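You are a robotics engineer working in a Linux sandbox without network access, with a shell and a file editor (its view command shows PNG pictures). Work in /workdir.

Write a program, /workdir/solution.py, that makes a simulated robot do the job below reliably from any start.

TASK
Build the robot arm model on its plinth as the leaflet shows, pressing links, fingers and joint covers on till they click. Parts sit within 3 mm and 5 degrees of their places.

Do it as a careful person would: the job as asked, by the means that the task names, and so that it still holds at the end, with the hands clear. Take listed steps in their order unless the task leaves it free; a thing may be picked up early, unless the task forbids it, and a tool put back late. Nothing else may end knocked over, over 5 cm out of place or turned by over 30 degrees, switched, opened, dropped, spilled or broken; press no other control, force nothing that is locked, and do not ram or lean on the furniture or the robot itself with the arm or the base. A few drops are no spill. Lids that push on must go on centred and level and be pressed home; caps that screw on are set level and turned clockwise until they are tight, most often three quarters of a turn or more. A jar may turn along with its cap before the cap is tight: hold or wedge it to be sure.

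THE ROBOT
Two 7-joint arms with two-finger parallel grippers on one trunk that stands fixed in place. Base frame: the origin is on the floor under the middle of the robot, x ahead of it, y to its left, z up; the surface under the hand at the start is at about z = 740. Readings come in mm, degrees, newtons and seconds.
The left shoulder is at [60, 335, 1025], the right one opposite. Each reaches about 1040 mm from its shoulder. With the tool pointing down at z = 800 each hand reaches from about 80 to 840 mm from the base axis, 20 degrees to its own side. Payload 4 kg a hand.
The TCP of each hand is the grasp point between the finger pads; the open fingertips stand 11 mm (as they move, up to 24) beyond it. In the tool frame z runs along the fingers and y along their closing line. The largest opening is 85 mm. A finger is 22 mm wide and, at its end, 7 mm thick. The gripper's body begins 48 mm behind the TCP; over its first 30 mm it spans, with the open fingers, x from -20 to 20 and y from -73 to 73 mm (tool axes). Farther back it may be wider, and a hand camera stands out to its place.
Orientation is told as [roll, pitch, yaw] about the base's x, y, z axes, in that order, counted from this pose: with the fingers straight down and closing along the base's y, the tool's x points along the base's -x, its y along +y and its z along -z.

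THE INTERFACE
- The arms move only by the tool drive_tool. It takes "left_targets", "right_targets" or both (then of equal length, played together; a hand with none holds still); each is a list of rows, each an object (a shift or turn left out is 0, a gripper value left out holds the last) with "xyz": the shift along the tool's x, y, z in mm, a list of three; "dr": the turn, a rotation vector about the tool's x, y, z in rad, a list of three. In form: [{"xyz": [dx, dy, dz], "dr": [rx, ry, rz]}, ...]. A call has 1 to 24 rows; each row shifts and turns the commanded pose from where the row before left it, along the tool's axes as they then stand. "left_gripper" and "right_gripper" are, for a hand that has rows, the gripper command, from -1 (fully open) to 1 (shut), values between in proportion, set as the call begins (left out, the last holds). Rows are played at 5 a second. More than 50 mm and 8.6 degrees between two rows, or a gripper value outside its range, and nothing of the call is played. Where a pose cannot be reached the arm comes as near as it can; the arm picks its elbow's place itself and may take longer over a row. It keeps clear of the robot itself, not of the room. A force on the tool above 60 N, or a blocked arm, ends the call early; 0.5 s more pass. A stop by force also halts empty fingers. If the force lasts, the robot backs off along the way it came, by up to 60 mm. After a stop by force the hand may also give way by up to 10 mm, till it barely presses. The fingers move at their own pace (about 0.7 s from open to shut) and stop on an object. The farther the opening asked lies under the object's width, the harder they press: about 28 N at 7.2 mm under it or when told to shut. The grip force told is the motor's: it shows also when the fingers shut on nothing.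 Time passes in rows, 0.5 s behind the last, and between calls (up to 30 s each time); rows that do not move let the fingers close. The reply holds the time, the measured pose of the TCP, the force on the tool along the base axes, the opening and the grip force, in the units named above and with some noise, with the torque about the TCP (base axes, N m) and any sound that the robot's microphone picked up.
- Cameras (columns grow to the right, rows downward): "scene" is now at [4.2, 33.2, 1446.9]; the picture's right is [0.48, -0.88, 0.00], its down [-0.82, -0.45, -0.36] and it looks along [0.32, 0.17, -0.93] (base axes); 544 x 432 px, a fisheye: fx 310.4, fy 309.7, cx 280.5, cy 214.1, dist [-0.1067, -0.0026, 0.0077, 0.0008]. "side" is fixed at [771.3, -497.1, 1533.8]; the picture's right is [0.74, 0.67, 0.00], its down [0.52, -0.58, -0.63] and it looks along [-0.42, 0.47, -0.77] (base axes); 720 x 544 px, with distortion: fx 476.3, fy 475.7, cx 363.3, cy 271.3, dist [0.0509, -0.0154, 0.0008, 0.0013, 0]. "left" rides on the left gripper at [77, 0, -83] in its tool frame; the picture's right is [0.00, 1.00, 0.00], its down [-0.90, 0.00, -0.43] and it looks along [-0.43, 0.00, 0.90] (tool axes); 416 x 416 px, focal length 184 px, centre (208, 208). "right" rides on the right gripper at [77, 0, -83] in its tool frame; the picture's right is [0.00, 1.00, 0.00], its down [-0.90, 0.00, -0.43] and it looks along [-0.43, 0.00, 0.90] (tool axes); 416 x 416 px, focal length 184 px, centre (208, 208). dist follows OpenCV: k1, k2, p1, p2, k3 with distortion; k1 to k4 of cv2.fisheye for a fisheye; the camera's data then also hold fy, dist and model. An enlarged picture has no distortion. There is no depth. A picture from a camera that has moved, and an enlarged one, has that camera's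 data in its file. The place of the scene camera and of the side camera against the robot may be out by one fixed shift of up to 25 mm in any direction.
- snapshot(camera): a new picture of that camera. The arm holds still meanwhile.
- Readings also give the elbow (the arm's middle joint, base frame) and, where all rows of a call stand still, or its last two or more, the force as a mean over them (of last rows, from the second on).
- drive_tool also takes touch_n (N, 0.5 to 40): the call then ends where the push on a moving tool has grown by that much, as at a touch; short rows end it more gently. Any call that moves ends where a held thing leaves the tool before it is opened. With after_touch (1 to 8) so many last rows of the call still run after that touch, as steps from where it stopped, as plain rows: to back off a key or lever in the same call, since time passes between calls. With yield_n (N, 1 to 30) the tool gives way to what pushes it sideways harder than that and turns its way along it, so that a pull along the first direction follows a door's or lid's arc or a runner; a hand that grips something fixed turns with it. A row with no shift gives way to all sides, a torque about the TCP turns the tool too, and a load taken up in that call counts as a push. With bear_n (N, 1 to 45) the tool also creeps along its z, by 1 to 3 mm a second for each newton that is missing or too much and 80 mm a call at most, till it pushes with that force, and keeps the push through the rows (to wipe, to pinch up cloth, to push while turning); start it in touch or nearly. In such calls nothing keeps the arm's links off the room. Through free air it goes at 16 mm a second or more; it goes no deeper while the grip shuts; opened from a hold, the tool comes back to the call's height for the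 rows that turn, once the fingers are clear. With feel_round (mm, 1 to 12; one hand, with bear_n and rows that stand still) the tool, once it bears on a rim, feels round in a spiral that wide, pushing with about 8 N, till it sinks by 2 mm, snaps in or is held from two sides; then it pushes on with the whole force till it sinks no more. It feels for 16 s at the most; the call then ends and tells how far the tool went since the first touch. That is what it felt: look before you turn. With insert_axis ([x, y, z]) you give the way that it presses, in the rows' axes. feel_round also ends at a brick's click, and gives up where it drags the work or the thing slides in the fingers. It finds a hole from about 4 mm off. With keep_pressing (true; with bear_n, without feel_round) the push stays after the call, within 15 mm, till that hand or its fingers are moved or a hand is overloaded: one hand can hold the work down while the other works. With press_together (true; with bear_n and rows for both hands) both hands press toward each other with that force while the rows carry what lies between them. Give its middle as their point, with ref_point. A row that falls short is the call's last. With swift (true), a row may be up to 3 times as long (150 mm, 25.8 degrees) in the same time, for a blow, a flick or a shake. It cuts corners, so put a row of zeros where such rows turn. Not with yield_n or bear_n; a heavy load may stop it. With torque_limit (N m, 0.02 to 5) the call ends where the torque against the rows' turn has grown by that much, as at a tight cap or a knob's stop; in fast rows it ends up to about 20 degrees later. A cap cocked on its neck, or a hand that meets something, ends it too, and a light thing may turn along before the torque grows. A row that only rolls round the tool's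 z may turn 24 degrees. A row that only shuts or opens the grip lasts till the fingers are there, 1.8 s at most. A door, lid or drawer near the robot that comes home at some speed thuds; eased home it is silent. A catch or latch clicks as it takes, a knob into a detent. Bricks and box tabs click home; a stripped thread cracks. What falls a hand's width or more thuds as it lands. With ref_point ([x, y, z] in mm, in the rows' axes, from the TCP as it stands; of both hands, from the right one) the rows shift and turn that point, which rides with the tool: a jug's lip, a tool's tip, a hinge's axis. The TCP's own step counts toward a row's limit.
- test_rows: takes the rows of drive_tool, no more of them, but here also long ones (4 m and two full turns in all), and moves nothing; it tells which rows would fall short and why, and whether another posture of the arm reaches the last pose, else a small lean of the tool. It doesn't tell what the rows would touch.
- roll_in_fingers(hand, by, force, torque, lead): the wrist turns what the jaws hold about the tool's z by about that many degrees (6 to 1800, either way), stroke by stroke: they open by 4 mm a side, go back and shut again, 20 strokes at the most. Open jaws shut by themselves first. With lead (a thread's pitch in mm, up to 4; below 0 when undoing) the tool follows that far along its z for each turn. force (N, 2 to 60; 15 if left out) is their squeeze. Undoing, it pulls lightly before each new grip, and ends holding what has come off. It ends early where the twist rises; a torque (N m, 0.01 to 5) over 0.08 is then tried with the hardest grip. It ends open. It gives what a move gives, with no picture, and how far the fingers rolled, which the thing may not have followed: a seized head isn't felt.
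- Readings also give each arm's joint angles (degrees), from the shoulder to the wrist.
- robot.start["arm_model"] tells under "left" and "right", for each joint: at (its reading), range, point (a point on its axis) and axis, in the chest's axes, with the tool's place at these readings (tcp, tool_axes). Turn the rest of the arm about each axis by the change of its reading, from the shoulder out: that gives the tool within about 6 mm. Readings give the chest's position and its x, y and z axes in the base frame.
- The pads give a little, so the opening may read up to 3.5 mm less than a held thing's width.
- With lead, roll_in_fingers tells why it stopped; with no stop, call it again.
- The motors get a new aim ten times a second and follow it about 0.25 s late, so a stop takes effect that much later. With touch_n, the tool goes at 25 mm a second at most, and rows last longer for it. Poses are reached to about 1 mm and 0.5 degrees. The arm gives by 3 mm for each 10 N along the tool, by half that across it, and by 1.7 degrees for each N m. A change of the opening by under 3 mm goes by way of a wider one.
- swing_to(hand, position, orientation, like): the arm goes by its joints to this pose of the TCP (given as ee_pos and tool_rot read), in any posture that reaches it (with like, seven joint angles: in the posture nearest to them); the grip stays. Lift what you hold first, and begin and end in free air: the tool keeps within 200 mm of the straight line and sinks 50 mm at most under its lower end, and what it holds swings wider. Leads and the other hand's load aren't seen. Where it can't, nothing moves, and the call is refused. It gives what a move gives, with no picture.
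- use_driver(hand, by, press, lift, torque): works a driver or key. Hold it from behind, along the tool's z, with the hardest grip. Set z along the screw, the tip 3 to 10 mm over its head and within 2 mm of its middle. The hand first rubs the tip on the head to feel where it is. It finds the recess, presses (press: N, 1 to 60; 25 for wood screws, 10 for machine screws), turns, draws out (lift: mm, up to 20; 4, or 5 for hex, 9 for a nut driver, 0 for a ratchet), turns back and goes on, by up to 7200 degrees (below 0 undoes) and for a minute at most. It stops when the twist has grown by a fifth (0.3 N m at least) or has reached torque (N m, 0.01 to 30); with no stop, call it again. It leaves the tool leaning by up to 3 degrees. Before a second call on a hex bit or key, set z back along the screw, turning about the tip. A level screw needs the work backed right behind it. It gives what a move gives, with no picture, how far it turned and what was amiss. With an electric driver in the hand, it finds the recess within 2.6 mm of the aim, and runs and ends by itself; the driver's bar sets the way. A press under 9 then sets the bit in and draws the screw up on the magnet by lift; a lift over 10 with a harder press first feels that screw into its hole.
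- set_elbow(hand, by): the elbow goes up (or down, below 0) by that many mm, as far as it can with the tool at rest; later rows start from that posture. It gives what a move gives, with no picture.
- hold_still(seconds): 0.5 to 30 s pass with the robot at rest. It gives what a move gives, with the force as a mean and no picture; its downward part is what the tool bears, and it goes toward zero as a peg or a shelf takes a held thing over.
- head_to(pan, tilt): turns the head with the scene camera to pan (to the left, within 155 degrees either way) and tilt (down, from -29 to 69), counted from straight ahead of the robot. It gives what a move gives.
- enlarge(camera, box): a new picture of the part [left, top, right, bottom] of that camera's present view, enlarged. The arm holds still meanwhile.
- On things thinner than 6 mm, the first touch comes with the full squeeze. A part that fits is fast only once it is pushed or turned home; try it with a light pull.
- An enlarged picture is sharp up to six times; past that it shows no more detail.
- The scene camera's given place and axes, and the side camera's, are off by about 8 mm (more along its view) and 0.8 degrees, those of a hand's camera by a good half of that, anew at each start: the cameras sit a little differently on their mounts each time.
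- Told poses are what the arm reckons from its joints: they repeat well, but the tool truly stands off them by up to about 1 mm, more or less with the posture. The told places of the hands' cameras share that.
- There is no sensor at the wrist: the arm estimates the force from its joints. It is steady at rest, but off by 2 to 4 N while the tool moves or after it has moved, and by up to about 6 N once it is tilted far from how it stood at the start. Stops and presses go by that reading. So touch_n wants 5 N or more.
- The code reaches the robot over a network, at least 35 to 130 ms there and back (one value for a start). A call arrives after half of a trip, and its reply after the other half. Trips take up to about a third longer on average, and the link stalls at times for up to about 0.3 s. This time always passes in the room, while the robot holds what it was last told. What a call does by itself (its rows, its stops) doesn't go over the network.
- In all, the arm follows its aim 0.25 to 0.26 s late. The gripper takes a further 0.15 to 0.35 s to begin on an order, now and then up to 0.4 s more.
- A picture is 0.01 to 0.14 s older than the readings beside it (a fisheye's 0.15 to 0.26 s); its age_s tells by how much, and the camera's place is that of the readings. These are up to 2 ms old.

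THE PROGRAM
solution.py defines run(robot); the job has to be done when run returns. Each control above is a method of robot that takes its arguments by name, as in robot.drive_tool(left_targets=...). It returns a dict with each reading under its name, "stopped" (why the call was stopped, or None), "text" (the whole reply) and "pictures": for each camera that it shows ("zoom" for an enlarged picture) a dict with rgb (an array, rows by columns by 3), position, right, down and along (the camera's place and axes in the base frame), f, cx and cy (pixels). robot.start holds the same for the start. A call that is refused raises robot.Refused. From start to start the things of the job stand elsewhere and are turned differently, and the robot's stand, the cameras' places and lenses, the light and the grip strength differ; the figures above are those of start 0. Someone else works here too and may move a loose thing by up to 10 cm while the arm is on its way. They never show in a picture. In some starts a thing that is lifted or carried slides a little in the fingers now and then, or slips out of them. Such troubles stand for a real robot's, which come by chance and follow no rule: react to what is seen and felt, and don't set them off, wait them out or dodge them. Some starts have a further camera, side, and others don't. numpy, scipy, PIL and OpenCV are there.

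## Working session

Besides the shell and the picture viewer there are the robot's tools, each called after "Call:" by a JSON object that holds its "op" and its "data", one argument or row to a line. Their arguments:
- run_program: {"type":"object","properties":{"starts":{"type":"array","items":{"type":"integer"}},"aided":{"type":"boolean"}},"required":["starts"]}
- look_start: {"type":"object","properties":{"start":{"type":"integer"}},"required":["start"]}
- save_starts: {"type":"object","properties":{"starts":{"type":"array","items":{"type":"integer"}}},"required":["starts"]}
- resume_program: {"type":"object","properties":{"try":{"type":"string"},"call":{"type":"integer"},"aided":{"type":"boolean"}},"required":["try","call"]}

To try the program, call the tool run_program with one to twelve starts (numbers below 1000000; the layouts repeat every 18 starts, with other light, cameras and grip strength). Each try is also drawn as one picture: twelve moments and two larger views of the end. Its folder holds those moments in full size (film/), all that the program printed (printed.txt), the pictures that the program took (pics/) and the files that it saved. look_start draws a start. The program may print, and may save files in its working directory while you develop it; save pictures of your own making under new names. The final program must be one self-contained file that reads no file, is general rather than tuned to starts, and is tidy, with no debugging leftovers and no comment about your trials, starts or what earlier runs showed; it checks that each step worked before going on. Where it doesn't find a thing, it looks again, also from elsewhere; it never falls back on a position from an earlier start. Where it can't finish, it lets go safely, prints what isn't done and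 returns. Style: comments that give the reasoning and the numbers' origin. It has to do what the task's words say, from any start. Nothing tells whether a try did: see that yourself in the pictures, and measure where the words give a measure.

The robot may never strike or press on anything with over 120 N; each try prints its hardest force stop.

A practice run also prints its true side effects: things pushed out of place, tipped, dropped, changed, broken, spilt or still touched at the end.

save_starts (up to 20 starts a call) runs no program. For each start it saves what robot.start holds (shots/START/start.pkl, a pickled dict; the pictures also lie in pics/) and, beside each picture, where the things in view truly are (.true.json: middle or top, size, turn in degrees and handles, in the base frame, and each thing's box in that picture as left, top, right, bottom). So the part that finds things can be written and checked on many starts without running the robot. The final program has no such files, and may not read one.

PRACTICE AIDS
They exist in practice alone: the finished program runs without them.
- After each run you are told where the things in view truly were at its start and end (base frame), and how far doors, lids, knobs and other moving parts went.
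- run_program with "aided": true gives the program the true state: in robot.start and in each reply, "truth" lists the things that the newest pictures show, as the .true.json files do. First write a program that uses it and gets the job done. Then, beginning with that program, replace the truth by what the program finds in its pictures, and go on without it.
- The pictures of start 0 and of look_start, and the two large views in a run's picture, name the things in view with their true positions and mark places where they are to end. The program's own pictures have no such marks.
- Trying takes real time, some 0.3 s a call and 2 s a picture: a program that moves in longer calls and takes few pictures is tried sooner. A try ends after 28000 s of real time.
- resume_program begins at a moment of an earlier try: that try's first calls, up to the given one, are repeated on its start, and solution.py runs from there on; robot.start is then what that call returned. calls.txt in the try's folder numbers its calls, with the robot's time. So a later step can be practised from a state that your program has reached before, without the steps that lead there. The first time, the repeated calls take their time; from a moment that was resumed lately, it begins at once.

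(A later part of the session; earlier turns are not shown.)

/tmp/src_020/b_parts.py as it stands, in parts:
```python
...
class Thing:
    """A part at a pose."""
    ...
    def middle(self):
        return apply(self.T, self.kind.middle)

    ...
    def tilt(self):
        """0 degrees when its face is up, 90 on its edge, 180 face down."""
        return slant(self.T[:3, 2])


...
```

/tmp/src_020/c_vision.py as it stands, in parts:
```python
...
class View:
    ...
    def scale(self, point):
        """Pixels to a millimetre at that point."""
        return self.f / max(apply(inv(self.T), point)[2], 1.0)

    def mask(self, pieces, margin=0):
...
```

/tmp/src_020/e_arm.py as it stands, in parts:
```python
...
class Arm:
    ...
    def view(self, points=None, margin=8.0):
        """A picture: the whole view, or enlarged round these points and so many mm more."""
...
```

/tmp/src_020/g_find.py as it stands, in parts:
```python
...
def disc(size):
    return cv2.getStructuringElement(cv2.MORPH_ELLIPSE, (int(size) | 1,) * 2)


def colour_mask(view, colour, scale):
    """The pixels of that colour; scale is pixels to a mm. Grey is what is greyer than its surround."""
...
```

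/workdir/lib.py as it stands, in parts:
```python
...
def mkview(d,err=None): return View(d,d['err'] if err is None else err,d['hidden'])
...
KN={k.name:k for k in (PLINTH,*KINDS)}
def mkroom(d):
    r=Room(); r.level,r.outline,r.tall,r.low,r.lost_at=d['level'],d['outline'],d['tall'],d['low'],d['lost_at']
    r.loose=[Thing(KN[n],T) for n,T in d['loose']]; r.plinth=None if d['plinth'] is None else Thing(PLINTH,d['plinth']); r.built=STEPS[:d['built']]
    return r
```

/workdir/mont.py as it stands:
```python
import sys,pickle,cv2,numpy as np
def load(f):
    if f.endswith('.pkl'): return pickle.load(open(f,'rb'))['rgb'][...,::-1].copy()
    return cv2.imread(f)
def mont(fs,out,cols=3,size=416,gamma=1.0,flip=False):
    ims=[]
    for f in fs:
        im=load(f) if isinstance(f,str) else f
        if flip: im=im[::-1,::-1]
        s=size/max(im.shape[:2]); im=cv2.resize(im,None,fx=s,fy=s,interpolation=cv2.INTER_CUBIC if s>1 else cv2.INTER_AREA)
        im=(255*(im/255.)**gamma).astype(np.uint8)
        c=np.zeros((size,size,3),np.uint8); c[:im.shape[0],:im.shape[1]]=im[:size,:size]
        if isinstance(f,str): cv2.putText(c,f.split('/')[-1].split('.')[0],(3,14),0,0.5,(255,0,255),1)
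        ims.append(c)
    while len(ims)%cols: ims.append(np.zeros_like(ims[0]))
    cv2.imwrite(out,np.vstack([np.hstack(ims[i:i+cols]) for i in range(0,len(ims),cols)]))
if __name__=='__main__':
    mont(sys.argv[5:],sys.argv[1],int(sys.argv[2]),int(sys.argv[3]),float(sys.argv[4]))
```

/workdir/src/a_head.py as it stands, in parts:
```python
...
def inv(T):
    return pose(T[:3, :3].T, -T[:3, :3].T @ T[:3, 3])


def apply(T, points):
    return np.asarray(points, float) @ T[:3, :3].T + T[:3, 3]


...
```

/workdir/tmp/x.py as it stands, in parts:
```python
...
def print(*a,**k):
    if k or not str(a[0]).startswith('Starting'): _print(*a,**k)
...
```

```bash
cd /workdir; cat src/j_build.py
```

```text
# --------------------------------------------------------------------------------------
# Building
#
# The pegs stand level and the plinth is light: a push on a peg would tip it over. So the model
# is set sideways to the robot, the left hand presses each part on, and the right hand backs the
# joint from behind with its shut fingers.
# --------------------------------------------------------------------------------------

def brace_pose(step):
    """The helper's pose in the plinth's frame: pointing 20 degrees down, which keeps its wrist
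    high, with the upper edge of the fingertips on the joint's axis."""
    back = step.backing.seat
    x, y, _ = apply(inv(back), step.seat[:3, 3])
    return back @ shift(x, y, 0) @ turn(Z, 90) @ turn(Y, -20) @ shift(-11, 0, -tip_length(0))


def look_poses(step):
    """The presser's two poses (plinth's frame) from which the held part does not hide its seat."""
    if step.host is None:       # the label shows only from well back
        away, aside = 30 * Z - 160 * Y, 85 * X
    else:
        away = (12 * Z if step.hold.lean else 0) - (55 if step.kind is LARGE else 42) * Y
        aside = (40 + 0.65 * step.hold.width) * (X if abs(np.sin(np.radians(step.hold.side))) > 0.7 else Z)
    return [shift(away + side * aside) @ step.seat @ step.hold.G for side in (1, -1)]


def swept_gap(way, points):
    """The least level distance from the points to the plinth at any of these poses."""
    outside = np.abs([apply(inv(T), points)[:, :2] for T in way]) - (75, 56)
    return np.linalg.norm(np.maximum(outside, 0), axis=2).min(initial=np.inf)


class Builder(Handler):
    def __init__(self, robot):
        super().__init__(robot)
        self.presser, self.helper = self.arms
        self.oriented = False

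    def workable(self, T):
        """Whether both arms reach all their poses, clear of all else, with the plinth at T."""
        room = self.room
        spaces = [Space(room, arm, but=room.things(), alone=True) for arm in self.arms]
        for step in STEPS:
            seated = T @ step.seat @ step.hold.G
            q = spaces[0].reach(seated, step.hold.width, 12)
            if q is None:
                return False
            for look in look_poses(step):
                k = self.presser.chain.refine(T @ look, q)
                if k is None or not self.presser.chain.within(k, 0.4) or spaces[0].gap(k, step.hold.width) < 12:
                    return False
            if step.backing and spaces[1].reach(T @ brace_pose(step), 0, 12) is None:
                return False
        return True

    def way_to(self, T):
        """The plinth's poses from where it stands to T, at most 12 mm and 6 degrees apart."""
        start = levelled(self.room.plinth.T, self.room.level)
        move, yaw = T[:3, 3] - start[:3, 3], heading(inv(start) @ T)
        n = int(max(np.linalg.norm(move) / 12, abs(yaw) / 6)) + 1
        return [shift(move * k / n) @ start @ turn(Z, yaw * k / n) for k in range(n + 1)]

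    def in_the_way(self, way):
        """The loose parts within 15 mm of the plinth's way."""
        return [thing for thing in self.room.loose if swept_gap(way, thing.points()[::4]) < 15]

    def choose_site(self):
        """A pose for the plinth with its label to the left hand, about midway between the arms."""
        room, sites = self.room, []
        fixed = room.points(but=room.things())
        fixed = fixed[fixed[:, 2] < room.level + 50]
        least = min(15, swept_gap([room.plinth.T], fixed) - 2)
        if abs(heading(room.plinth.T)) > 170 and least > 10 and self.workable(room.plinth.T):
            return levelled(room.plinth.T, room.level)
        for x, y, yaw in itertools.product(range(440, 660, 20), range(-150, 200, 20), (180, 172, 188)):
            T = shift(x, y, room.level) @ turn(Z, yaw)
            way = self.way_to(T)
            on_table = min(map(room.inside, apply(T, box((-75, 75), (-56, 56), (0,))))) > 30
            if on_table and swept_gap(way, fixed) > least:
                sites.append((np.hypot(x - 510, 0.6 * (y + 10)) + 4 * abs(yaw - 180) + 50 * len(self.in_the_way(way)), T))
        for _, T in sorted(sites, key=lambda site: site[0]):
            if self.workable(T):
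                return T
        raise Trouble("there is no room to build the model")

    def reserve(self, way):
        """Keeps the plinth's way free, and the room for the finished model at its end."""
        self.room.reserved = [*(Thing(step.kind, way[-1] @ step.seat) for step in STEPS),
                              *(Thing(PLINTH, T) for T in way[::-2])]

    def handy_places(self, thing):
        """Poses in which the presser could pick the part up even beside the finished model."""
        step = next(step for step in STEPS if step.kind is thing.kind)
        space = Space(self.room, self.presser, but=[thing], more=self.room.reserved, alone=True)
        for T in self.free_places(thing):
            if any(self.can_grip(space, spun, step.hold, 16) for spun in self.spins(thing.kind, T)):
                yield T

    @staticmethod
    def spins(kind, T):
        """A round cover may be taken as turned any way."""
        if kind not in COVERS:
            return [T]
        return [shift(T[:3, 3]) @ turn(Z, yaw) for yaw in (0, 30, -30, 60, -60, 90, -90, 120, -120, 150, -150, 180)]

    def slide_plinth(self, way):
        """Takes the plinth as far along the way as one grip allows. It is heavy for a grip at its
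        edge, so it is kept 3 mm over the table."""
        room, options = self.room, []
        for hold, arm in itertools.product(carrying_holds(PLINTH), self.arms):
            space = Space(room, arm, but=[room.plinth], alone=True)
            q, reached = self.grip_posture(space, way[0], hold, 8), 0
            while q is not None and reached < len(way):
                q = arm.chain.refine(way[reached] @ hold.G, q)
                if q is None or not arm.chain.within(q, 0.9) or space.gap(q, hold.opening) < 8:
                    break
                reached += 1
            options.append((reached, arm, hold))
        reached, arm, hold = max(options, key=lambda option: option[0])
        log('SLIDE', arm.name, hold.side, hold.lean, reached, len(way))  #DEV
        if reached < 2:
            raise Trouble("no hand can move the plinth")
        if not self.take(arm, room.plinth, hold, lift=3):
            raise Trouble("the plinth is not where it was")
        grips = [T @ inv(arm.load.T) for T in way[1:reached]]
        arm.go(*(shift(0, 0, 3) @ grip for grip in grips))
        self.set_down(arm, grips[-1])

    def set_up_plinth(self):
        room, site = self.room, self.choose_site()
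        log('SITE', site[:3, 3], heading(site))  #DEV
        for _ in range(20):
            distance, angle = apart(room.plinth.T, site)
            if distance < 8 and angle < 3:
                return self.reserve([room.plinth.T])
            way = self.way_to(site)
            self.reserve(way)
            if not (blocking := self.in_the_way(way)):
                self.slide_plinth(way)
            elif not any(self.carry(thing, self.handy_places) for thing in blocking):
                break
        raise Trouble("the plinth does not get to where it can be worked on")

    def shut_in(self, thing):
        """Whether the model, as it will stand when the part is needed, keeps the hands off it."""
        room = self.room
        last = max(k for k, step in enumerate(STEPS) if step.kind is thing.kind)
        holds = [hold for hold in carrying_holds(thing.kind) if abs(hold.lean) <= 20 and hold.width > 17]

        def open_with(model):
            spaces = [Space(room, arm, but=room.loose, more=model, alone=True) for arm in self.arms]
            return any(self.can_grip(space, thing.T, hold, 10) for hold in holds for space in spaces)

        return not open_with(room.reserved[:last]) and open_with([])

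    def clear_site(self):
        for _ in STEPS:
            if not any(self.carry(thing, self.handy_places) for thing in self.room.loose if self.shut_in(thing)):
                return

    def pick_up(self, step):
        """Takes the step's part with the presser; first has it laid handier if that is needed."""
        room = self.room
        for _ in range(8):
            things = sorted((thing for thing in room.loose if thing.kind is step.kind), key=lambda t: -t.T[1, 3])
            if not things:
                raise Trouble(f"the {step.name} is not to be seen")
            for thing in filter(room.lies_flat, things):
                space = Space(room, self.presser, but=[thing], alone=True)
                T = next((T for T in self.spins(thing.kind, thing.T) if self.can_grip(space, T, step.hold, 7)), None)
                if T is not None:
                    thing.T = T
                    if self.take(self.presser, thing, step.hold):
                        return
                    break
            else:
                if not any(self.carry(thing, self.handy_places) for thing in things):
                    break
        raise Trouble(f"the {step.name} cannot be picked up")

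    def brace(self, step):
        """Sets the helper's shut fingertips 1 mm behind the joint; the post rocks that far."""
        if not step.backing:
            return
        arm, goal = self.helper, self.room.plinth.T @ brace_pose(step)
        back = self.room.plinth.T[:3, 1]
        if arm.opening() > 3:
            arm.grip(0)
        if apart(arm.now(), goal)[0] > 40:
            self.come_near(arm, goal, 30 * back)
        arm.settle(shift(5 * back) @ goal, within=0.7, step=10)
        arm.go(shift(-4 * back) @ arm.aim, rest=1, step=2)

    def unbrace(self, step):
        if step.backing:
            self.helper.go(shift(25 * self.room.plinth.T[:3, 1]) @ self.helper.aim, step=10)

    def measure(self, step, order):
        """Looks at the seat from both sides, and at the held part."""
        room, arm, views, seen = self.room, self.presser, [], False
        for look in look_poses(step)[::order]:
            arm.go(room.plinth.T @ look, rest=1, step=25)
            self.check_load(arm)
            seen = self.find_load(arm) or seen
            views.append(self.model_view(arm))
            if len(room.built) > 1:
                views.append(self.model_view(arm, apply(room.plinth.T @ step.seat, box((-28, 28), (-28, 28), (0,)))))
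        if not seen:
            raise Trouble(f"the {step.name} cannot be made out in the fingers")
        if not self.find_model(views):
            raise Trouble("the model is not where it was")

    def press(self, step, seated):
        """Pushes the tool toward the pose at which the part is home, in short steps.

        Returns "click", or "firm" if it came to a stop there in silence, or else None.
        """
        room, arm = self.room, self.presser
        way = room.plinth.T[:3, :3] @ step.way
        before = shift(-way * (step.depth + 3)) @ seated
        arm.go(shift(-way * 15) @ before, step=25)
        arm.settle(before, step=8)
        start, idle = arm.aim, arm.force()
        self.rig.heard = ""
        for depth in [step.depth / 2 + 3, *np.arange(step.depth + 2, step.depth + 16, 1.5)]:
            stop = arm.move(shift(way * depth) @ start, step=2, rest=2)
            push, short = (idle - arm.force()) @ way, (seated[:3, 3] - arm.now()[:3, 3]) @ way
            log('PRESS', round(depth - step.depth - 3, 1), 'short', round(short, 1), 'push', round(push, 1), self.rig.heard.split(), 'side', apply(inv(seated), arm.now()[:3, 3]))  #DEV
            # A click takes 1 to 6 N; more than that, short of the seat, means a miss.
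            if stop or "snap" in self.rig.heard or push > (14 if short < 2 and step.host else 8):
                break
        if "snap" in self.rig.heard or (abs(short) < 3.5 and push > 8):
            arm.move(shift(way * min(depth, step.depth + 3)) @ start, step=2)
            return "click" if "snap" in self.rig.heard else "firm"
        arm.move(start, step=3, touch_n=12)
        return None

    def let_go(self, step):
        arm = self.presser
        arm.grip(step.hold.width + 9)
        arm.load = None
        arm.go(arm.aim @ shift(0, 0, -20), step=8)
        self.unbrace(step)
        arm.go(arm.aim @ shift(0, 0, -50), step=20, rest=1)

    def seen_home(self, step):
        """Whether the presser's camera shows the part at its seat, within the task's 3 mm and 5 degrees."""
        if not self.find_model([self.model_view(self.presser)]):
            return False
        thing = self.room.placed(step)
        view = self.model_view(self.presser, thing.corners())
        T, score = fit([Thing(step.kind)], thing.T, [view], spread_of(2, 3), 3.0)
        distance, angle = apart(T, thing.T)
        log('HOME', step.name, round(score, 2), round(distance, 1), round(angle, 1))  #DEV
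        show('home', [view], [Thing(step.kind, T)])  #DEV
        return score > 0.4 and distance < 3 and angle < 5

    def push_home(self, step):
        """Presses on the part with the shut fingertips, which tells by feel if it is there."""
        kind, arm = step.kind, self.presser
        front = kind.thick + sum(length for x, y, _, length in kind.pegs if (x, y) == (0, 0))
        tips = Hold(kind, (0, 0), step.hold.side, step.hold.lean, width=2, lift=front)
        arm.grip(0)
        self.brace(step)
        felt = self.press(step, self.room.plinth.T @ step.seat @ tips.G)
        arm.go(arm.aim @ shift(0, 0, -20), step=8)
        self.unbrace(step)
        arm.go(arm.aim @ shift(0, 0, -50), step=20)
        return felt

    def build(self, step):
        room, arm = self.room, self.presser
        self.pick_up(step)
        seated = room.plinth.T @ step.seat @ step.hold.G
        self.come_near(arm, seated, (room.plinth.T @ look_poses(step)[0] - seated)[:3, 3])
        for order in (1, -1, 1):
            self.measure(step, order)
            self.brace(step)
            felt = self.press(step, room.plinth.T @ step.seat @ inv(arm.load.T))
            if felt or arm.opening() < EMPTY:
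                break
            self.unbrace(step)
        else:
            raise Trouble(f"the {step.name} does not go home")
        room.lost_at = arm.now()[:3, 3]
        self.let_go(step)
        room.built.append(step)
        # The post only stands in its hole. Any other part needs a click, or else a second push.
        seen = self.seen_home(step)
        if not (seen if step.host is None else (felt == "click" and seen) or self.push_home(step)):
            room.built.remove(step)
            raise Trouble(f"the {step.name} is not in its place")

    def work(self):
        """Does what is left of the job."""
        room = self.room
        if self.oriented:
            self.recover()
            self.find_plinth(self.views_all_over())
        else:
            self.get_bearings()
            self.oriented = True
        self.tidy()
        if not room.built:
            self.set_up_plinth()
            self.clear_site()
        for step in STEPS[len(room.built):]:
            log('STEP', step.name)  #DEV
            self.build(step)
        self.park(*self.arms)

    def recover(self):
        """After trouble: draws the hands back, and lays down what they still hold."""
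        room = self.room
        for arm in self.arms:
            arm.aim = arm.now()
            if arm.load and arm.opening() < EMPTY:
                arm.load, room.lost_at = None, arm.aim[:3, 3]
            elif arm.load and arm.load.kind is PLINTH:
                arm.grip(arm.hold.opening)
                arm.load = None
            space, back = Space(room, arm), arm.aim @ shift(0, 0, -60)
            q = arm.chain.refine(back, arm.joints())
            if arm.aim[2, 3] < room.level + 230 and q is not None and (
                    space.gap(q, arm.opening()) > min(space.gap(arm.joints(), arm.opening()) - 3, 10)):
                arm.move(back, touch_n=15)
        for arm in filter(lambda arm: arm.load, self.arms):
            thing, picks = Thing(arm.load.kind, arm.now() @ arm.load.T), [(0, Space(room, arm, alone=True), arm.hold)]
            plan = self.plan_laying(thing, picks, self.handy_places) or self.plan_laying(thing, picks, self.free_places)
            if not plan:
                raise Trouble(f"there is no place to lay the {thing.kind.name} down")
            self.park(self.other(arm))
            self.put(arm, plan[2])

    def give_up(self):
        """Lets go of whatever is held, on the table, and takes the hands away."""
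        try:
            self.recover()
        except (Trouble, self.rig.robot.Refused):
            for arm in filter(lambda arm: arm.load, self.arms):
                arm.move(shift(0, 0, self.room.level - arm.now()[2, 3]) @ arm.now(), touch_n=8)
                arm.grip(arm.hold.opening)
                arm.load = None
                arm.move(arm.aim @ shift(0, 0, -60), touch_n=15)
        with contextlib.suppress(Trouble, self.rig.robot.Refused):
            self.park(*self.arms)


def run(robot):
    builder = Builder(robot)
    troubles = collections.Counter()        # by the number of steps that were done
    while max(troubles.values(), default=0) < 8:
        try:
            builder.work()
            print("The model is built.")
            return
        except Exception as trouble:        # whatever it was, the way on is to look again
            troubles[len(builder.room.built)] += 1
            print(f"Starting anew after {len(builder.room.built)} parts: {trouble}")
    builder.give_up()
    print("Not done:", ", ".join(step.name for step in STEPS[len(builder.room.built):]) or "clearing the hands")
```

```bash
cd /workdir; cat tmp/hl.sh tmp/ed.py tmp/t.py; cat lib.py; cat replay.py; ls runs/021_start13 | head -80; grep -h "HOME" runs/021*/log.txt | head -60
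```

```text
#!/bin/bash
# hl.sh run [from-pattern] [n]: high-level log
grep -v '^   #' runs/$1/log.txt | grep -v '^IDENT\|^CAL\|^SURV\|^BEAR\|^LOAD\|^MODEL\|^LOOK\|^PRESS' | sed 's/np.float64//g; s/array//g; s/\.0\b//g; s/  */ /g' | awk -v p="${2:-.}" '$0~p{f=1} f' | cut -c1-150 | head -${3:-40}
def sub(f,a,b):
    f='/workdir/src/'+f+'.py'; s=open(f).read(); assert s.count(a)==1,(f,s.count(a),a); open(f,'w').write(s.replace(a,b))
def between(f,a,b,new):
    """replace from the start of a up to the start of b (None: end of file)"""
    f='/workdir/src/'+f+'.py'; s=open(f).read(); assert s.count(a)==1,(f,s.count(a),a); i=s.index(a); j=len(s) if b is None else s.index(b,i+1); open(f,'w').write(s[:i]+new+s[j:])
from lib import *
for f in sorted(glob.glob(sys.argv[1]+'/ex*.pkl')) if (sys:=__import__('sys')) else 0:
    d=pickle.load(open(f,'rb')); t0=time.time()
    print(f[9:-4],[(t['name'][:7],t['tilt']) for t in d['truth']],end=' ')
    t=identify([mkview(v) for v in d['views']],[KN[k] for k in d['kinds']],d['spot'],mkroom(d['room']))
import glob
exec(''.join(open(f).read() for f in sorted(glob.glob('/workdir/src/[a-y]_*.py'))))
import pickle,time
from mont import mont
np.set_printoptions(precision=2,suppress=True,linewidth=170)
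def mkview(d,err=None): return View(d,d['err'] if err is None else err,d['hidden'])
def overlay(v,T,k,around=(),reach=0.6):
    im=(255*(v.rgb[...,::-1]/255)**.7).astype(np.uint8).copy(); S=2
    im=cv2.resize(im,None,fx=S,fy=S,interpolation=cv2.INTER_CUBIC)
    pts,_=rim_points(v,T,k,around)
    for u in v.project(apply(T,pts)): cv2.circle(im,tuple(np.round((u*S+.5)*16).astype(int).tolist()),24,(0,0,255),-1,cv2.LINE_AA,4)
    p,n,e,_=match(v,T,k,reach,around)
    if len(p):
      r=np.sum((v.project(apply(T,p))-e)*n,1)
      for u,x in zip(e,r): cv2.circle(im,tuple(np.round((u*S+.5)*16).astype(int).tolist()),20,(0,255,255) if abs(x)<1 else (255,0,255),-1,cv2.LINE_AA,4)
    return im
NAMES={"model plinth":PLINTH,"shoulder post":POST,"upper arm link":UPPER,"forearm link":FORE,"gripper body":BODY,"gripper finger":FINGER,"large joint cover":LARGE,"medium joint cover":MEDIUM,"small joint cover":SMALL}
def truth_things(truth):
    return [Thing(NAMES[t['name']],shift(t['centre'][0],t['centre'][1],740)@turn(Z,t['yaw'])@shift(-NAMES[t['name']].middle*(1,1,0))) for t in truth if t['name'] in NAMES]
def draw(v,things,im=None,col=(0,0,255)):
    im=v.rgb[...,::-1].astype(np.uint8).copy() if im is None else im
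    for t in things:
        for p in t.pieces(): cv2.polylines(im,[cv2.convexHull(np.round(v.project(p)).astype(np.int32))],True,col,1)
    return im
import json
def loadpic(f):
    f=f[:-4] if f.endswith('.png') else f
    d=json.load(open(f+'.json')); d['rgb']=cv2.imread(f+'.png')[...,::-1].copy(); return d
def log(*a): print(*a)
def check(*a): return ''
def show(*a): pass
def examined(*a): pass
KN={k.name:k for k in (PLINTH,*KINDS)}
def mkroom(d):
    r=Room(); r.level,r.outline,r.tall,r.low,r.lost_at=d['level'],d['outline'],d['tall'],d['low'],d['lost_at']
    r.loose=[Thing(KN[n],T) for n,T in d['loose']]; r.plinth=None if d['plinth'] is None else Thing(PLINTH,d['plinth']); r.built=STEPS[:d['built']]
    return r
"""replay.py RUN [main.py]: runs src offline on a run's recorded replies, till the calls differ."""
import sys,pickle,os,cv2,numpy as np,glob
class End(BaseException): pass
class Replay:
    class Refused(Exception): pass
    def __init__(s,run,stop=None):
        s.recs=[]; s.stop=stop
        with open(run+'/rec.pkl','rb') as f:
            while True:
                try: s.recs.append(pickle.load(f))
                except EOFError: break
        s.start=s.dec(s.recs[0][2]); s.k=0
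    def dec(s,r): return dict(r,pictures={k:dict(p,rgb=cv2.imdecode(p['rgb'],1)) for k,p in r['pictures'].items()})
    def __getattr__(s,name):
        def f(**a):
            s.k+=1
            if s.k>=len(s.recs) or s.recs[s.k][0]!=name or s.k==s.stop: raise End('call %d: %s vs %s'%(s.k,name,s.recs[s.k][0] if s.k<len(s.recs) else 'end'))
            r=s.recs[s.k][2]
            if isinstance(r,str): raise s.Refused(r)
            return s.dec(r)
        return f
def replay(run,main=None,stop=None):
    R=Replay(os.path.abspath(run),stop)
    src=''.join(open(f).read() for f in sorted(glob.glob('/workdir/src/[a-y]_*.py')))+open('/workdir/src/dbg.py').read()+open(main or '/workdir/tmp/x.py').read()
    os.system('rm -rf /tmp/rp; mkdir -p /tmp/rp'); os.chdir('/tmp/rp'); open('s.py','w').write(src)
    g={'__name__':'s'}; exec(compile(src,'/tmp/rp/s.py','exec'),g); g['_rec']=lambda *a:None
    fr={}
    try: g['run'](R)
    except End as e:
        print('END',e); tb=e.__traceback__
        while tb: fr[tb.tb_frame.f_code.co_name]=dict(tb.tb_frame.f_locals); tb=tb.tb_next
    os.chdir('/workdir'); return g,fr
if __name__=='__main__': replay(*sys.argv[1:])
calls.txt
ex1013.pkl
ex1019.pkl
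ex1058.pkl
ex180.pkl
ex319.pkl
ex420.pkl
ex442.pkl
ex465.pkl
ex483.pkl
ex510.pkl
ex531.pkl
ex550.pkl
ex575.pkl
ex620.pkl
ex687.pkl
ex722.pkl
ex789.pkl
ex823.pkl
ex829.pkl
ex868.pkl
ex918.pkl
ex924.pkl
ex963.pkl
film
film.png
log.txt
pics
printed.txt
rec.pkl
solution.py
v001_load_208.jpg
v001_load_208.pkl
v002_load_211.jpg
v002_load_211.pkl
v003_model_212.jpg
v003_model_212.pkl
v004_model_229.jpg
v004_model_229.pkl
v005_home_230.jpg
v005_home_230.pkl
v006_load_246.jpg
v006_load_246.pkl
v007_load_249.jpg
v007_load_249.pkl
v008_model_250.jpg
v008_model_250.pkl
v009_model_272.jpg
v009_model_272.pkl
v010_home_273.jpg
v010_home_273.pkl
v011_load_335.jpg
v011_load_335.pkl
v012_load_339.jpg
v012_load_339.pkl
v013_model_341.jpg
v013_model_341.pkl
v014_model_361.jpg
v014_model_361.pkl
v015_home_362.jpg
v015_home_362.pkl
HOME shoulder post 0.66 0.1 0.2
HOME upper arm 0.81 0.1 0.2
HOME forearm 0.86 1.0 4.8
HOME shoulder post 0.68 0.2 0.2
HOME upper arm 0.79 0.4 0.4
HOME forearm 0.81 3.8 4.4
HOME shoulder post 0.65 0.2 0.1
HOME upper arm 0.85 0.8 3.5
HOME forearm 0.89 1.0 2.6
HOME gripper body 0.94 0.5 0.6
HOME inner finger 0.97 0.6 0.2
HOME outer finger 0.97 0.1 0.2
HOME shoulder post 0.65 0.3 0.1
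HOME upper arm 0.93 0.1 0.1
HOME forearm 0.78 0.4 1.6
HOME gripper body 0.95 0.5 0.9
HOME inner finger 0.97 1.1 0.3
HOME outer finger 0.98 0.7 0.4
HOME small cover 0.38 11.6 2.2
HOME shoulder post 0.64 0.1 0.2
HOME upper arm 0.87 0.3 0.9
HOME forearm 0.72 0.5 1.8
HOME gripper body 0.94 0.7 0.4
HOME inner finger 0.98 0.3 0.4
HOME outer finger 0.99 0.3 0.2
HOME small cover 0.39 10.0 9.5
HOME shoulder post 0.65 0.1 0.1
HOME upper arm 0.81 0.1 0.1
HOME forearm 0.79 1.4 1.8
HOME gripper body 0.92 0.4 1.1
HOME inner finger 0.97 1.0 0.6
HOME outer finger 0.97 0.3 0.3
HOME small cover 0.43 12.3 1.8
```

```bash
cd /workdir; cat > tmp/h.py <<'E'
from lib import *
import re
def share(view,thing,colour,hid=()):
    face=thing.kind.solid[0]; face=face[face[:,2]>thing.kind.thick-0.1]
    sc=view.scale(thing.middle())
    m=cv2.erode(view.mask([apply(thing.T,face)]),disc(4*sc))>view.mask([*view.hidden,*hid],2)
    return round(float(colour_mask(view,colour,sc)[m].mean()),2) if m.any() else None, round(m.sum()/sc**2)
HOST={'small cover':'blue','medium cover':'green','large cover':'blue'}
for f in sorted(glob.glob('runs/0[12][1789]*/v*_home_*.pkl')):
    d=pickle.load(open(f,'rb')); v=mkview(d['views'][0]); n,T=d['things'][0]; k=KN[n]
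    print(f[5:17],n[:8],share(v,Thing(k,T),HOST.get(n,k.colour)),end=' | ')
E
PYTHONPATH=$PYTHONPATH:/workdir python3 tmp/h.py; grep -h -B12 "HOME forearm 0.81 3.8" runs/021*/log.txt | cut -c1-200; ls runs/018_start4 | head -50
```

```text
021_start11/ shoulder (1.0, 2592) | 021_start11/ upper ar (1.0, 5572) | 021_start11/ forearm (0.99, 4860) | 021_start13/ shoulder (1.0, 2488) | 021_start13/ upper ar (1.0, 5642) | 021_start13/ forearm (0.99, 4894) | 021_start14/ shoulder (1.0, 2573) | 021_start14/ upper ar (1.0, 5988) | 021_start14/ forearm (0.99, 4966) | 021_start14/ gripper  (1.0, 2006) | 021_start14/ finger (1.0, 368) | 021_start14/ finger (1.0, 385) | 021_start16/ shoulder (1.0, 2527) | 021_start16/ upper ar (1.0, 5544) | 021_start16/ forearm (0.99, 4860) | 021_start16/ gripper  (1.0, 1975) | 021_start16/ finger (1.0, 361) | 021_start16/ finger (1.0, 356) | 021_start16/ small co (0.0, 320) | 021_start17/ shoulder (1.0, 2512) | 021_start17/ upper ar (1.0, 5644) | 021_start17/ forearm (0.99, 4830) | 021_start17/ gripper  (1.0, 1949) | 021_start17/ finger (1.0, 381) | 021_start17/ finger (1.0, 378) | 021_start17/ small co (0.0, 319) | 021_start3/v shoulder (1.0, 2535) | 021_start3/v upper ar (1.0, 5806) | 021_start3/v forearm (1.0, 4971) | 021_start3/v gripper  (1.0, 2028) | 021_start3/v finger (1.0, 369) | 021_start3/v finger (1.0, 359) | 021_start3/v small co (0.0, 332) |    #353 622.4 drive l 4  [570.6, 22.3, 908.8] [-92.8, 10.3, -2.8] F [3.0, 4.5, 1.8] w 39.6 25.7 q [-24, 79, -43, 86, -58, 62, -134]  
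PRESS -1.0 short 1.8 push 4.7 [] side [ 0.17 -0.55 -1.81]
   #354 623.6 drive l 3  [570.6, 20.9, 908.7] [-92.7, 10.4, -2.9] F [3.7, 3.9, 1.2] w 39.6 26.1 q [-24, 79, -43, 86, -59, 61, -134]  
PRESS 0.5 short 0.4 push 4.2 [] side [ 0.08 -0.39 -0.41]
   #355 624.8 drive l 3  [570.8, 19.3, 908.9] [-92.7, 10.4, -2.9] F [3.6, 4.5, 3.0] w 39.6 25.9 q [-24, 79, -43, 86, -59, 61, -134]  ['heard: snap']
PRESS 2.0 short -1.2 push 4.7 ['snap'] side [-0.17 -0.56  1.18]
   #356 625.7 drive l 2  [570.7, 20.0, 908.5] [-92.7, 10.4, -2.9] F [2.5, 2.8, 1.1] w 39.6 25.6 q [-24, 79, -43, 86, -59, 61, -134]  
   #357 627.2 drive l 1 {'left_gripper': -0.15} [570.8, 20.2, 908.4] [-92.7, 10.4, -2.9] F [1.7, 2.1, 1.5] w 48.9 0.0 q [-24, 79, -43, 86, -59, 61, -134]  
   #358 628.4 drive l 3  [571.7, 40.9, 907.1] [-92.6, 10.4, -2.8] F [2.7, 0.5, 0.8] w 48.9 0.0 q [-25, 78, -42, 85, -57, 63, -135]  
   #359 629.5 drive r 3  [570.6, -72.9, 909.8] [1.9, 67.3, -89.5] F [-0.3, 0.6, -1.3] w 0.0 20.9 q [-29, 61, -44, 94, -44, 45, 127]  
   #360 630.9 drive l 4  [573.8, 90.6, 905.0] [-92.6, 10.4, -2.8] F [2.2, 0.6, -0.3] w 48.9 0.1 q [-29, 78, -40, 84, -54, 68, -137]  
MODEL 1 0.61 [520.32 -14.37 737.11] [2.44 0.49] -179.21 TRUTH d [-0.5 -1.3 -1.5] yaw -180.0 tilt 92
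HOME forearm 0.81 3.8 4.4
calls.txt
film
film.png
log.txt
pics
printed.txt
rec.pkl
solution.py
v001_load_152.jpg
v001_load_152.pkl
v002_load_155.jpg
v002_load_155.pkl
v003_model_156.jpg
v003_model_156.pkl
v004_model_173.jpg
v004_model_173.pkl
v005_load_191.jpg
v005_load_191.pkl
v006_load_194.jpg
v006_load_194.pkl
v007_model_195.jpg
v007_model_195.pkl
v008_model_218.jpg
v008_model_218.pkl
v009_load_236.jpg
v009_load_236.pkl
v010_load_240.jpg
v010_load_240.pkl
v011_model_242.jpg
v011_model_242.pkl
v012_model_264.jpg
v012_model_264.pkl
v013_load_286.jpg
v013_load_286.pkl
v014_load_290.jpg
v014_load_290.pkl
v015_model_292.jpg
v015_model_292.pkl
v016_model_314.jpg
v016_model_314.pkl
v017_load_353.jpg
v017_load_353.pkl
v018_load_357.jpg
v018_load_357.pkl
v019_model_359.jpg
v019_model_359.pkl
v020_model_380.jpg
v020_model_380.pkl
v021_load_415.jpg
v021_load_415.pkl
```

```bash
cd /workdir; for f in runs/0{17,18,21}*/log.txt; do echo -n "${f:5:11}: "; grep -v '^   #' $f | awk '/^STEP/{s=$2} /^PRESS/{l=$2" "$4" "$6" "$7; p=1; next} p{if (s!="shoulder") printf "%s[%s] ", substr(s,1,3), l; p=0} END{print ""}' | sed "s/\['snap'\]/S/g"; done
```

```text
017_start2/: upp[8.0 -3.2 9.7 S] for[0.5 -0.4 2.8 S] gri[3.5 -1.6 2.8 S] inn[2.0 -1.0 1.4 S] out[3.5 -2.2 2.3 S] sma[2.0 -1.2 1.6 S] med[3.5 -2.1 4.1 S] lar[2.0 -1.5 1.7 S] 
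017_start4/: 
017_start5/: upp[3.5 -0.7 6.5 S] for[0.5 0.0 1.1 S] gri[3.5 -1.1 5.5 S] inn[2.0 -0.5 0.9 S] out[2.0 -0.5 4.6 S] sma[2.0 -1.3 2.2 S] med[2.0 -1.0 2.0 S] lar[0.5 -0.3 2.4 S] 
017_start6/: upp[-1.0 5.1 8.1 []] upp[3.5 -1.5 5.1 S] for[3.5 -2.4 2.1 S] gri[3.5 -2.0 3.3 S] inn[3.5 -2.4 4.6 S] out[2.0 -1.6 0.7 S] sma[3.5 -3.1 1.7 S] med[3.5 -2.7 0.5 S] lar[3.5 -2.1 3.9 S] 
018_start0/: upp[-1.0 7.0 9.5 []] upp[-1.0 6.2 11.4 []] upp[2.0 -0.6 5.0 S] for[2.0 -0.7 1.2 S] gri[3.5 -1.9 4.6 S] inn[2.0 -1.0 3.5 S] out[2.0 -1.4 3.6 S] sma[2.0 -1.1 1.4 S] med[2.0 -1.1 3.6 S] lar[0.5 0.1 4.9 S] 
018_start1/: upp[3.5 -0.8 7.2 S] for[0.5 -0.1 1.6 S] gri[3.5 -2.0 2.3 S] inn[2.0 -0.3 2.8 S] out[2.0 -1.0 2.0 S] sma[2.0 -0.9 0.4 S] med[2.0 -0.7 2.4 S] lar[2.0 -0.9 4.2 S] 
018_start10: upp[3.5 -0.8 2.9 S] for[3.5 -1.9 1.7 S] gri[3.5 -2.2 3.8 S] inn[2.0 -1.8 0.8 S] 
018_start3/: upp[3.5 -1.1 3.4 S] for[2.0 -1.4 2.4 S] gri[2.0 -0.9 2.6 S] inn[2.0 -1.1 6.0 S] 
018_start4/: upp[5.0 -1.9 5.3 S] for[0.5 0.1 2.0 S] gri[3.5 -1.8 5.0 S] inn[3.5 -1.5 4.4 S] out[2.0 -1.0 3.4 S] sma[3.5 -2.5 2.2 S] med[2.0 -1.3 1.5 S] lar[2.0 -0.8 3.5 S] 
018_start7/: upp[3.5 -0.3 4.8 S] for[2.0 -0.9 2.2 S] gri[2.0 -0.6 2.1 S] inn[0.5 -0.0 3.0 S] out[3.5 -1.5 2.7 S] sma[2.0 -1.2 4.9 S] med[2.0 -0.8 1.4 S] lar[2.0 -0.8 3.8 S] 
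018_start8/: upp[-1.0 5.5 8.8 []] upp[3.5 -0.9 4.9 S] for[3.5 -1.2 3.4 S] gri[2.0 -1.4 3.0 S] inn[2.0 -0.8 3.8 S] out[2.0 -0.8 3.8 S] sma[2.0 -1.8 3.3 S] med[3.5 -2.0 3.5 S] lar[3.5 -2.5 5.1 S] 
018_start9/: upp[3.5 -1.0 4.7 S] for[0.5 -0.3 3.4 S] gri[3.5 -1.2 4.7 S] inn[0.5 -0.2 2.2 S] out[3.5 -1.9 3.8 S] sma[2.0 -0.9 3.9 S] med[3.5 -1.7 3.7 S] lar[2.0 -0.7 3.2 S] 
021_start11: upp[3.5 -1.5 4.3 S] for[2.0 -0.7 3.6 S] 
021_start13: upp[3.5 -1.3 2.5 S] for[2.0 -1.2 4.7 S] for[12.5 -7.3 10.0 []] 
021_start14: upp[5.0 -1.5 8.1 S] for[3.5 -1.6 2.0 S] gri[2.0 -0.8 4.0 S] inn[2.0 -1.0 3.2 S] out[3.5 -1.5 4.3 S] 
021_start16: upp[3.5 -1.1 4.2 S] for[2.0 -0.7 3.1 S] gri[2.0 -1.1 5.0 S] inn[0.5 -0.1 3.8 S] out[2.0 -0.9 3.4 S] sma[2.0 -1.4 3.0 S] sma[12.5 -6.2 14.3 []] 
021_start17: upp[2.0 -0.4 5.9 S] for[2.0 -0.9 5.0 S] gri[2.0 -0.8 4.8 S] inn[0.5 0.2 5.4 S] out[2.0 -0.7 3.9 S] sma[2.0 -1.0 4.8 S] sma[12.5 -6.7 14.1 []] 
021_start3/: upp[-1.0 5.6 8.9 []] upp[3.5 -1.2 6.6 S] for[3.5 -2.0 4.1 S] gri[3.5 -1.6 4.1 S] inn[3.5 -1.6 6.3 S] out[2.0 -1.3 1.8 S] sma[2.0 -1.6 2.7 S] sma[12.5 -6.2 13.7 []] 
```

```bash
cd /workdir; cat > tmp/t2.py <<'E'
from lib import *
import sys
for f in sorted(glob.glob('runs/021*/ex*.pkl'),key=lambda f:(f.split('/')[1],int(f.split('ex')[-1][:-4]))):
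    d=pickle.load(open(f,'rb'))
    if 'cover' not in d['kinds'][0]: continue
    r=mkroom(d['room']); loc=apply(inv(r.plinth.T),d['spot']).round()
    fo=d['found'] and Thing(KN[d['found'][0]],d['found'][1])
    print(f[9:-4],len(d['views']),loc,[(t['name'][:7],t['tilt'],apply(inv(r.plinth.T),t['centre']).round().tolist()) for t in d['truth']],fo and (fo.kind.name,round(fo.tilt()),apply(inv(r.plinth.T),fo.middle()).round()))
E
python3 tmp/t2.py
```

```text
start14/ex813 0 [ 27. 436.  -4.] [] None
start14/ex827 4 [161. 490.  -6.] [] None
start14/ex841 0 [ 27. 468.  -5.] [] None
start14/ex867 4 [ 38. -26.  40.] [] None
start14/ex884 4 [38. 29. 38.] [] ('small cover', 98, array([-1., 31., 38.]))
start16/ex850 4 [127. -46.  16.] [('small j', 180, [121.0, -48.0, 9.0])] ('small cover', 178, array([121., -49.,   9.]))
start16/ex889 4 [152. -75.  17.] [('small j', 90, [152.0, -77.0, 18.0])] ('small cover', 90, array([152., -78.,  17.]))
start16/ex926 4 [177. -64.  16.] [('small j', 0, [177.0, -63.0, 11.0])] ('small cover', 1, array([177., -63.,   9.]))
start16/ex1016 0 [ 31. 401.  -4.] [] None
start16/ex1024 0 [  9. 431.  -5.] [] None
start16/ex1041 0 [125. 463.  -6.] [] None
start16/ex1069 4 [ 38. -26.  41.] [] None
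start16/ex1095 4 [38. 30. 38.] [] ('small cover', 90, array([-2., 24., 39.]))
start17/ex697 0 [ 43. 409.  -1.] [] None
start17/ex705 2 [135. 406.  -0.] [] None
start17/ex721 0 [-83. 453.  -4.] [] None
start17/ex747 4 [ 38. -27.  41.] [] None
start17/ex766 4 [38. 29. 39.] [] None
start17/ex782 2 [-38. -27.  40.] [] ('small cover', 137, array([-15., -54.,  42.]))
start17/ex820 0 [ 64. 378.   0.] [] None
start17/ex832 0 [ 43. 409.  -1.] [] None
start17/ex841 2 [136. 406.  -0.] [] None
start17/ex860 2 [-38. -27.  40.] [] ('small cover', 43, array([-45., -26.,  40.]))
start17/ex893 0 [ 64. 378.   0.] [] None
start17/ex905 0 [ 44. 409.  -1.] [] None
start17/ex911 0 [160. 438.  -1.] [] None
start17/ex929 2 [-38. -27.  40.] [] ('small cover', 143, array([-14., -56.,  15.]))
start3/ex1080 0 [  5. 428.  -6.] [] None
start3/ex1087 0 [-17. 460.  -8.] [] None
start3/ex1097 3 [-97. 457.  -8.] [] None
start3/ex1112 4 [114. 478.  -8.] [] None
start3/ex1140 4 [ 23. -66.  16.] [] None
start3/ex1165 4 [  0. -67.  16.] [] None
start3/ex1186 4 [ 38. -26.  40.] [] None
start3/ex1202 4 [  12. -130.   19.] [] None
start3/ex1222 4 [-37. -67.  16.] [] None
start3/ex1249 4 [38. 30. 38.] [] ('small cover', 91, array([ 1., 27., 40.]))
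start3/ex1349 4 [128.  47.  11.] [('small j', 167, [196.0, 39.0, 10.0])] None
start3/ex1368 4 [153.   9.  13.] [('small j', 167, [196.0, 39.0, 10.0])] None
start3/ex1386 4 [122. -28.  15.] [] None
start3/ex1402 4 [194. -16.  14.] [('small j', 167, [196.0, 39.0, 10.0])] None
start3/ex1424 4 [166. -59.  16.] [] None
start3/ex1439 4 [-60. -70.  16.] [] None
start3/ex1465 4 [ 89. -20.  14.] [] None
start3/ex1489 4 [38. 30. 38.] [] None
start3/ex1511 4 [145. -26.  15.] [('small j', 167, [196.0, 39.0, 10.0])] None
start3/ex1530 4 [ 38. -26.  40.] [] None
start3/ex1544 3 [-38.  30.  37.] [] None
start3/ex1633 4 [128.  48.  11.] [('small j', 167, [196.0, 39.0, 10.0])] None
start3/ex1652 4 [153.  10.  13.] [('small j', 167, [196.0, 39.0, 10.0])] None
start3/ex1671 4 [127. -32.  15.] [] None
start3/ex1687 4 [194. -16.  14.] [('small j', 167, [196.0, 39.0, 10.0])] None
start3/ex1705 0 [  5. 428.  -6.] [] None
start3/ex1731 4 [ 91. -15.  14.] [] None
start3/ex1755 4 [38. 30. 38.] [] None
start3/ex1777 4 [147. -26.  15.] [('small j', 167, [196.0, 39.0, 10.0])] None
start3/ex1796 4 [ 38. -26.  40.] [] None
start3/ex1890 4 [128.  47.  11.] [('small j', 167, [196.0, 39.0, 10.0])] None
start3/ex1909 4 [153.   9.  13.] [('small j', 167, [196.0, 39.0, 10.0])] None
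start3/ex1927 4 [122. -28.  15.] [] None
start3/ex1943 4 [194. -16.  14.] [('small j', 167, [196.0, 39.0, 10.0])] None
start3/ex1965 4 [166. -59.  16.] [] None
start3/ex1980 4 [-60. -70.  16.] [] None
start3/ex2006 4 [ 89. -20.  14.] [] None
start3/ex2021 4 [46. 66. 10.] [] None
start3/ex2043 4 [38. 30. 38.] [] None
start3/ex2062 4 [138. -38.  15.] [] None
start3/ex2152 4 [128.  47.  11.] [('small j', 167, [196.0, 39.0, 10.0])] None
start3/ex2171 4 [153.   9.  13.] [('small j', 167, [196.0, 39.0, 10.0])] None
start3/ex2189 4 [121. -28.  15.] [] None
start3/ex2205 4 [194. -16.  14.] [('small j', 167, [196.0, 39.0, 10.0])] None
start3/ex2227 4 [167. -60.  16.] [] None
start3/ex2242 4 [-60. -70.  16.] [] None
start3/ex2268 4 [ 89. -21.  14.] [] None
start3/ex2292 4 [38. 30. 38.] [] None
start3/ex2314 4 [145. -26.  15.] [('small j', 167, [196.0, 39.0, 10.0])] None
start3/ex2333 4 [ 38. -26.  40.] [] None
start3/ex2347 3 [-38.  30.  37.] [] None
start3/ex2435 4 [128.  47.  11.] [('small j', 167, [196.0, 39.0, 10.0])] None
start3/ex2454 4 [153.   9.  13.] [('small j', 167, [196.0, 39.0, 10.0])] None
start3/ex2472 4 [121. -28.  15.] [] None
start3/ex2488 4 [194. -16.  14.] [('small j', 167, [196.0, 39.0, 10.0])] None
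start3/ex2510 4 [166. -59.  16.] [] None
start3/ex2525 4 [-60. -70.  16.] [] None
start3/ex2551 4 [ 90. -15.  14.] [] None
start3/ex2566 4 [47. 66. 10.] [] None
start3/ex2588 4 [38. 30. 38.] [] None
start3/ex2610 4 [147. -25.  15.] [('small j', 167, [196.0, 39.0, 10.0])] None
start3/ex2702 4 [128.  47.  11.] [('small j', 167, [196.0, 39.0, 10.0])] None
start3/ex2721 4 [153.   9.  13.] [('small j', 167, [196.0, 39.0, 10.0])] None
start3/ex2739 4 [122. -28.  15.] [] None
start3/ex2755 4 [194. -16.  14.] [('small j', 167, [196.0, 39.0, 10.0])] None
start3/ex2777 4 [166. -59.  16.] [] None
start3/ex2792 4 [-60. -70.  16.] [] None
start3/ex2818 4 [ 90. -15.  14.] [] None
start3/ex2842 4 [38. 30. 38.] [] None
start3/ex2864 4 [146. -25.  15.] [('small j', 167, [196.0, 39.0, 10.0])] None
start3/ex2883 4 [ 38. -26.  40.] [] None
```

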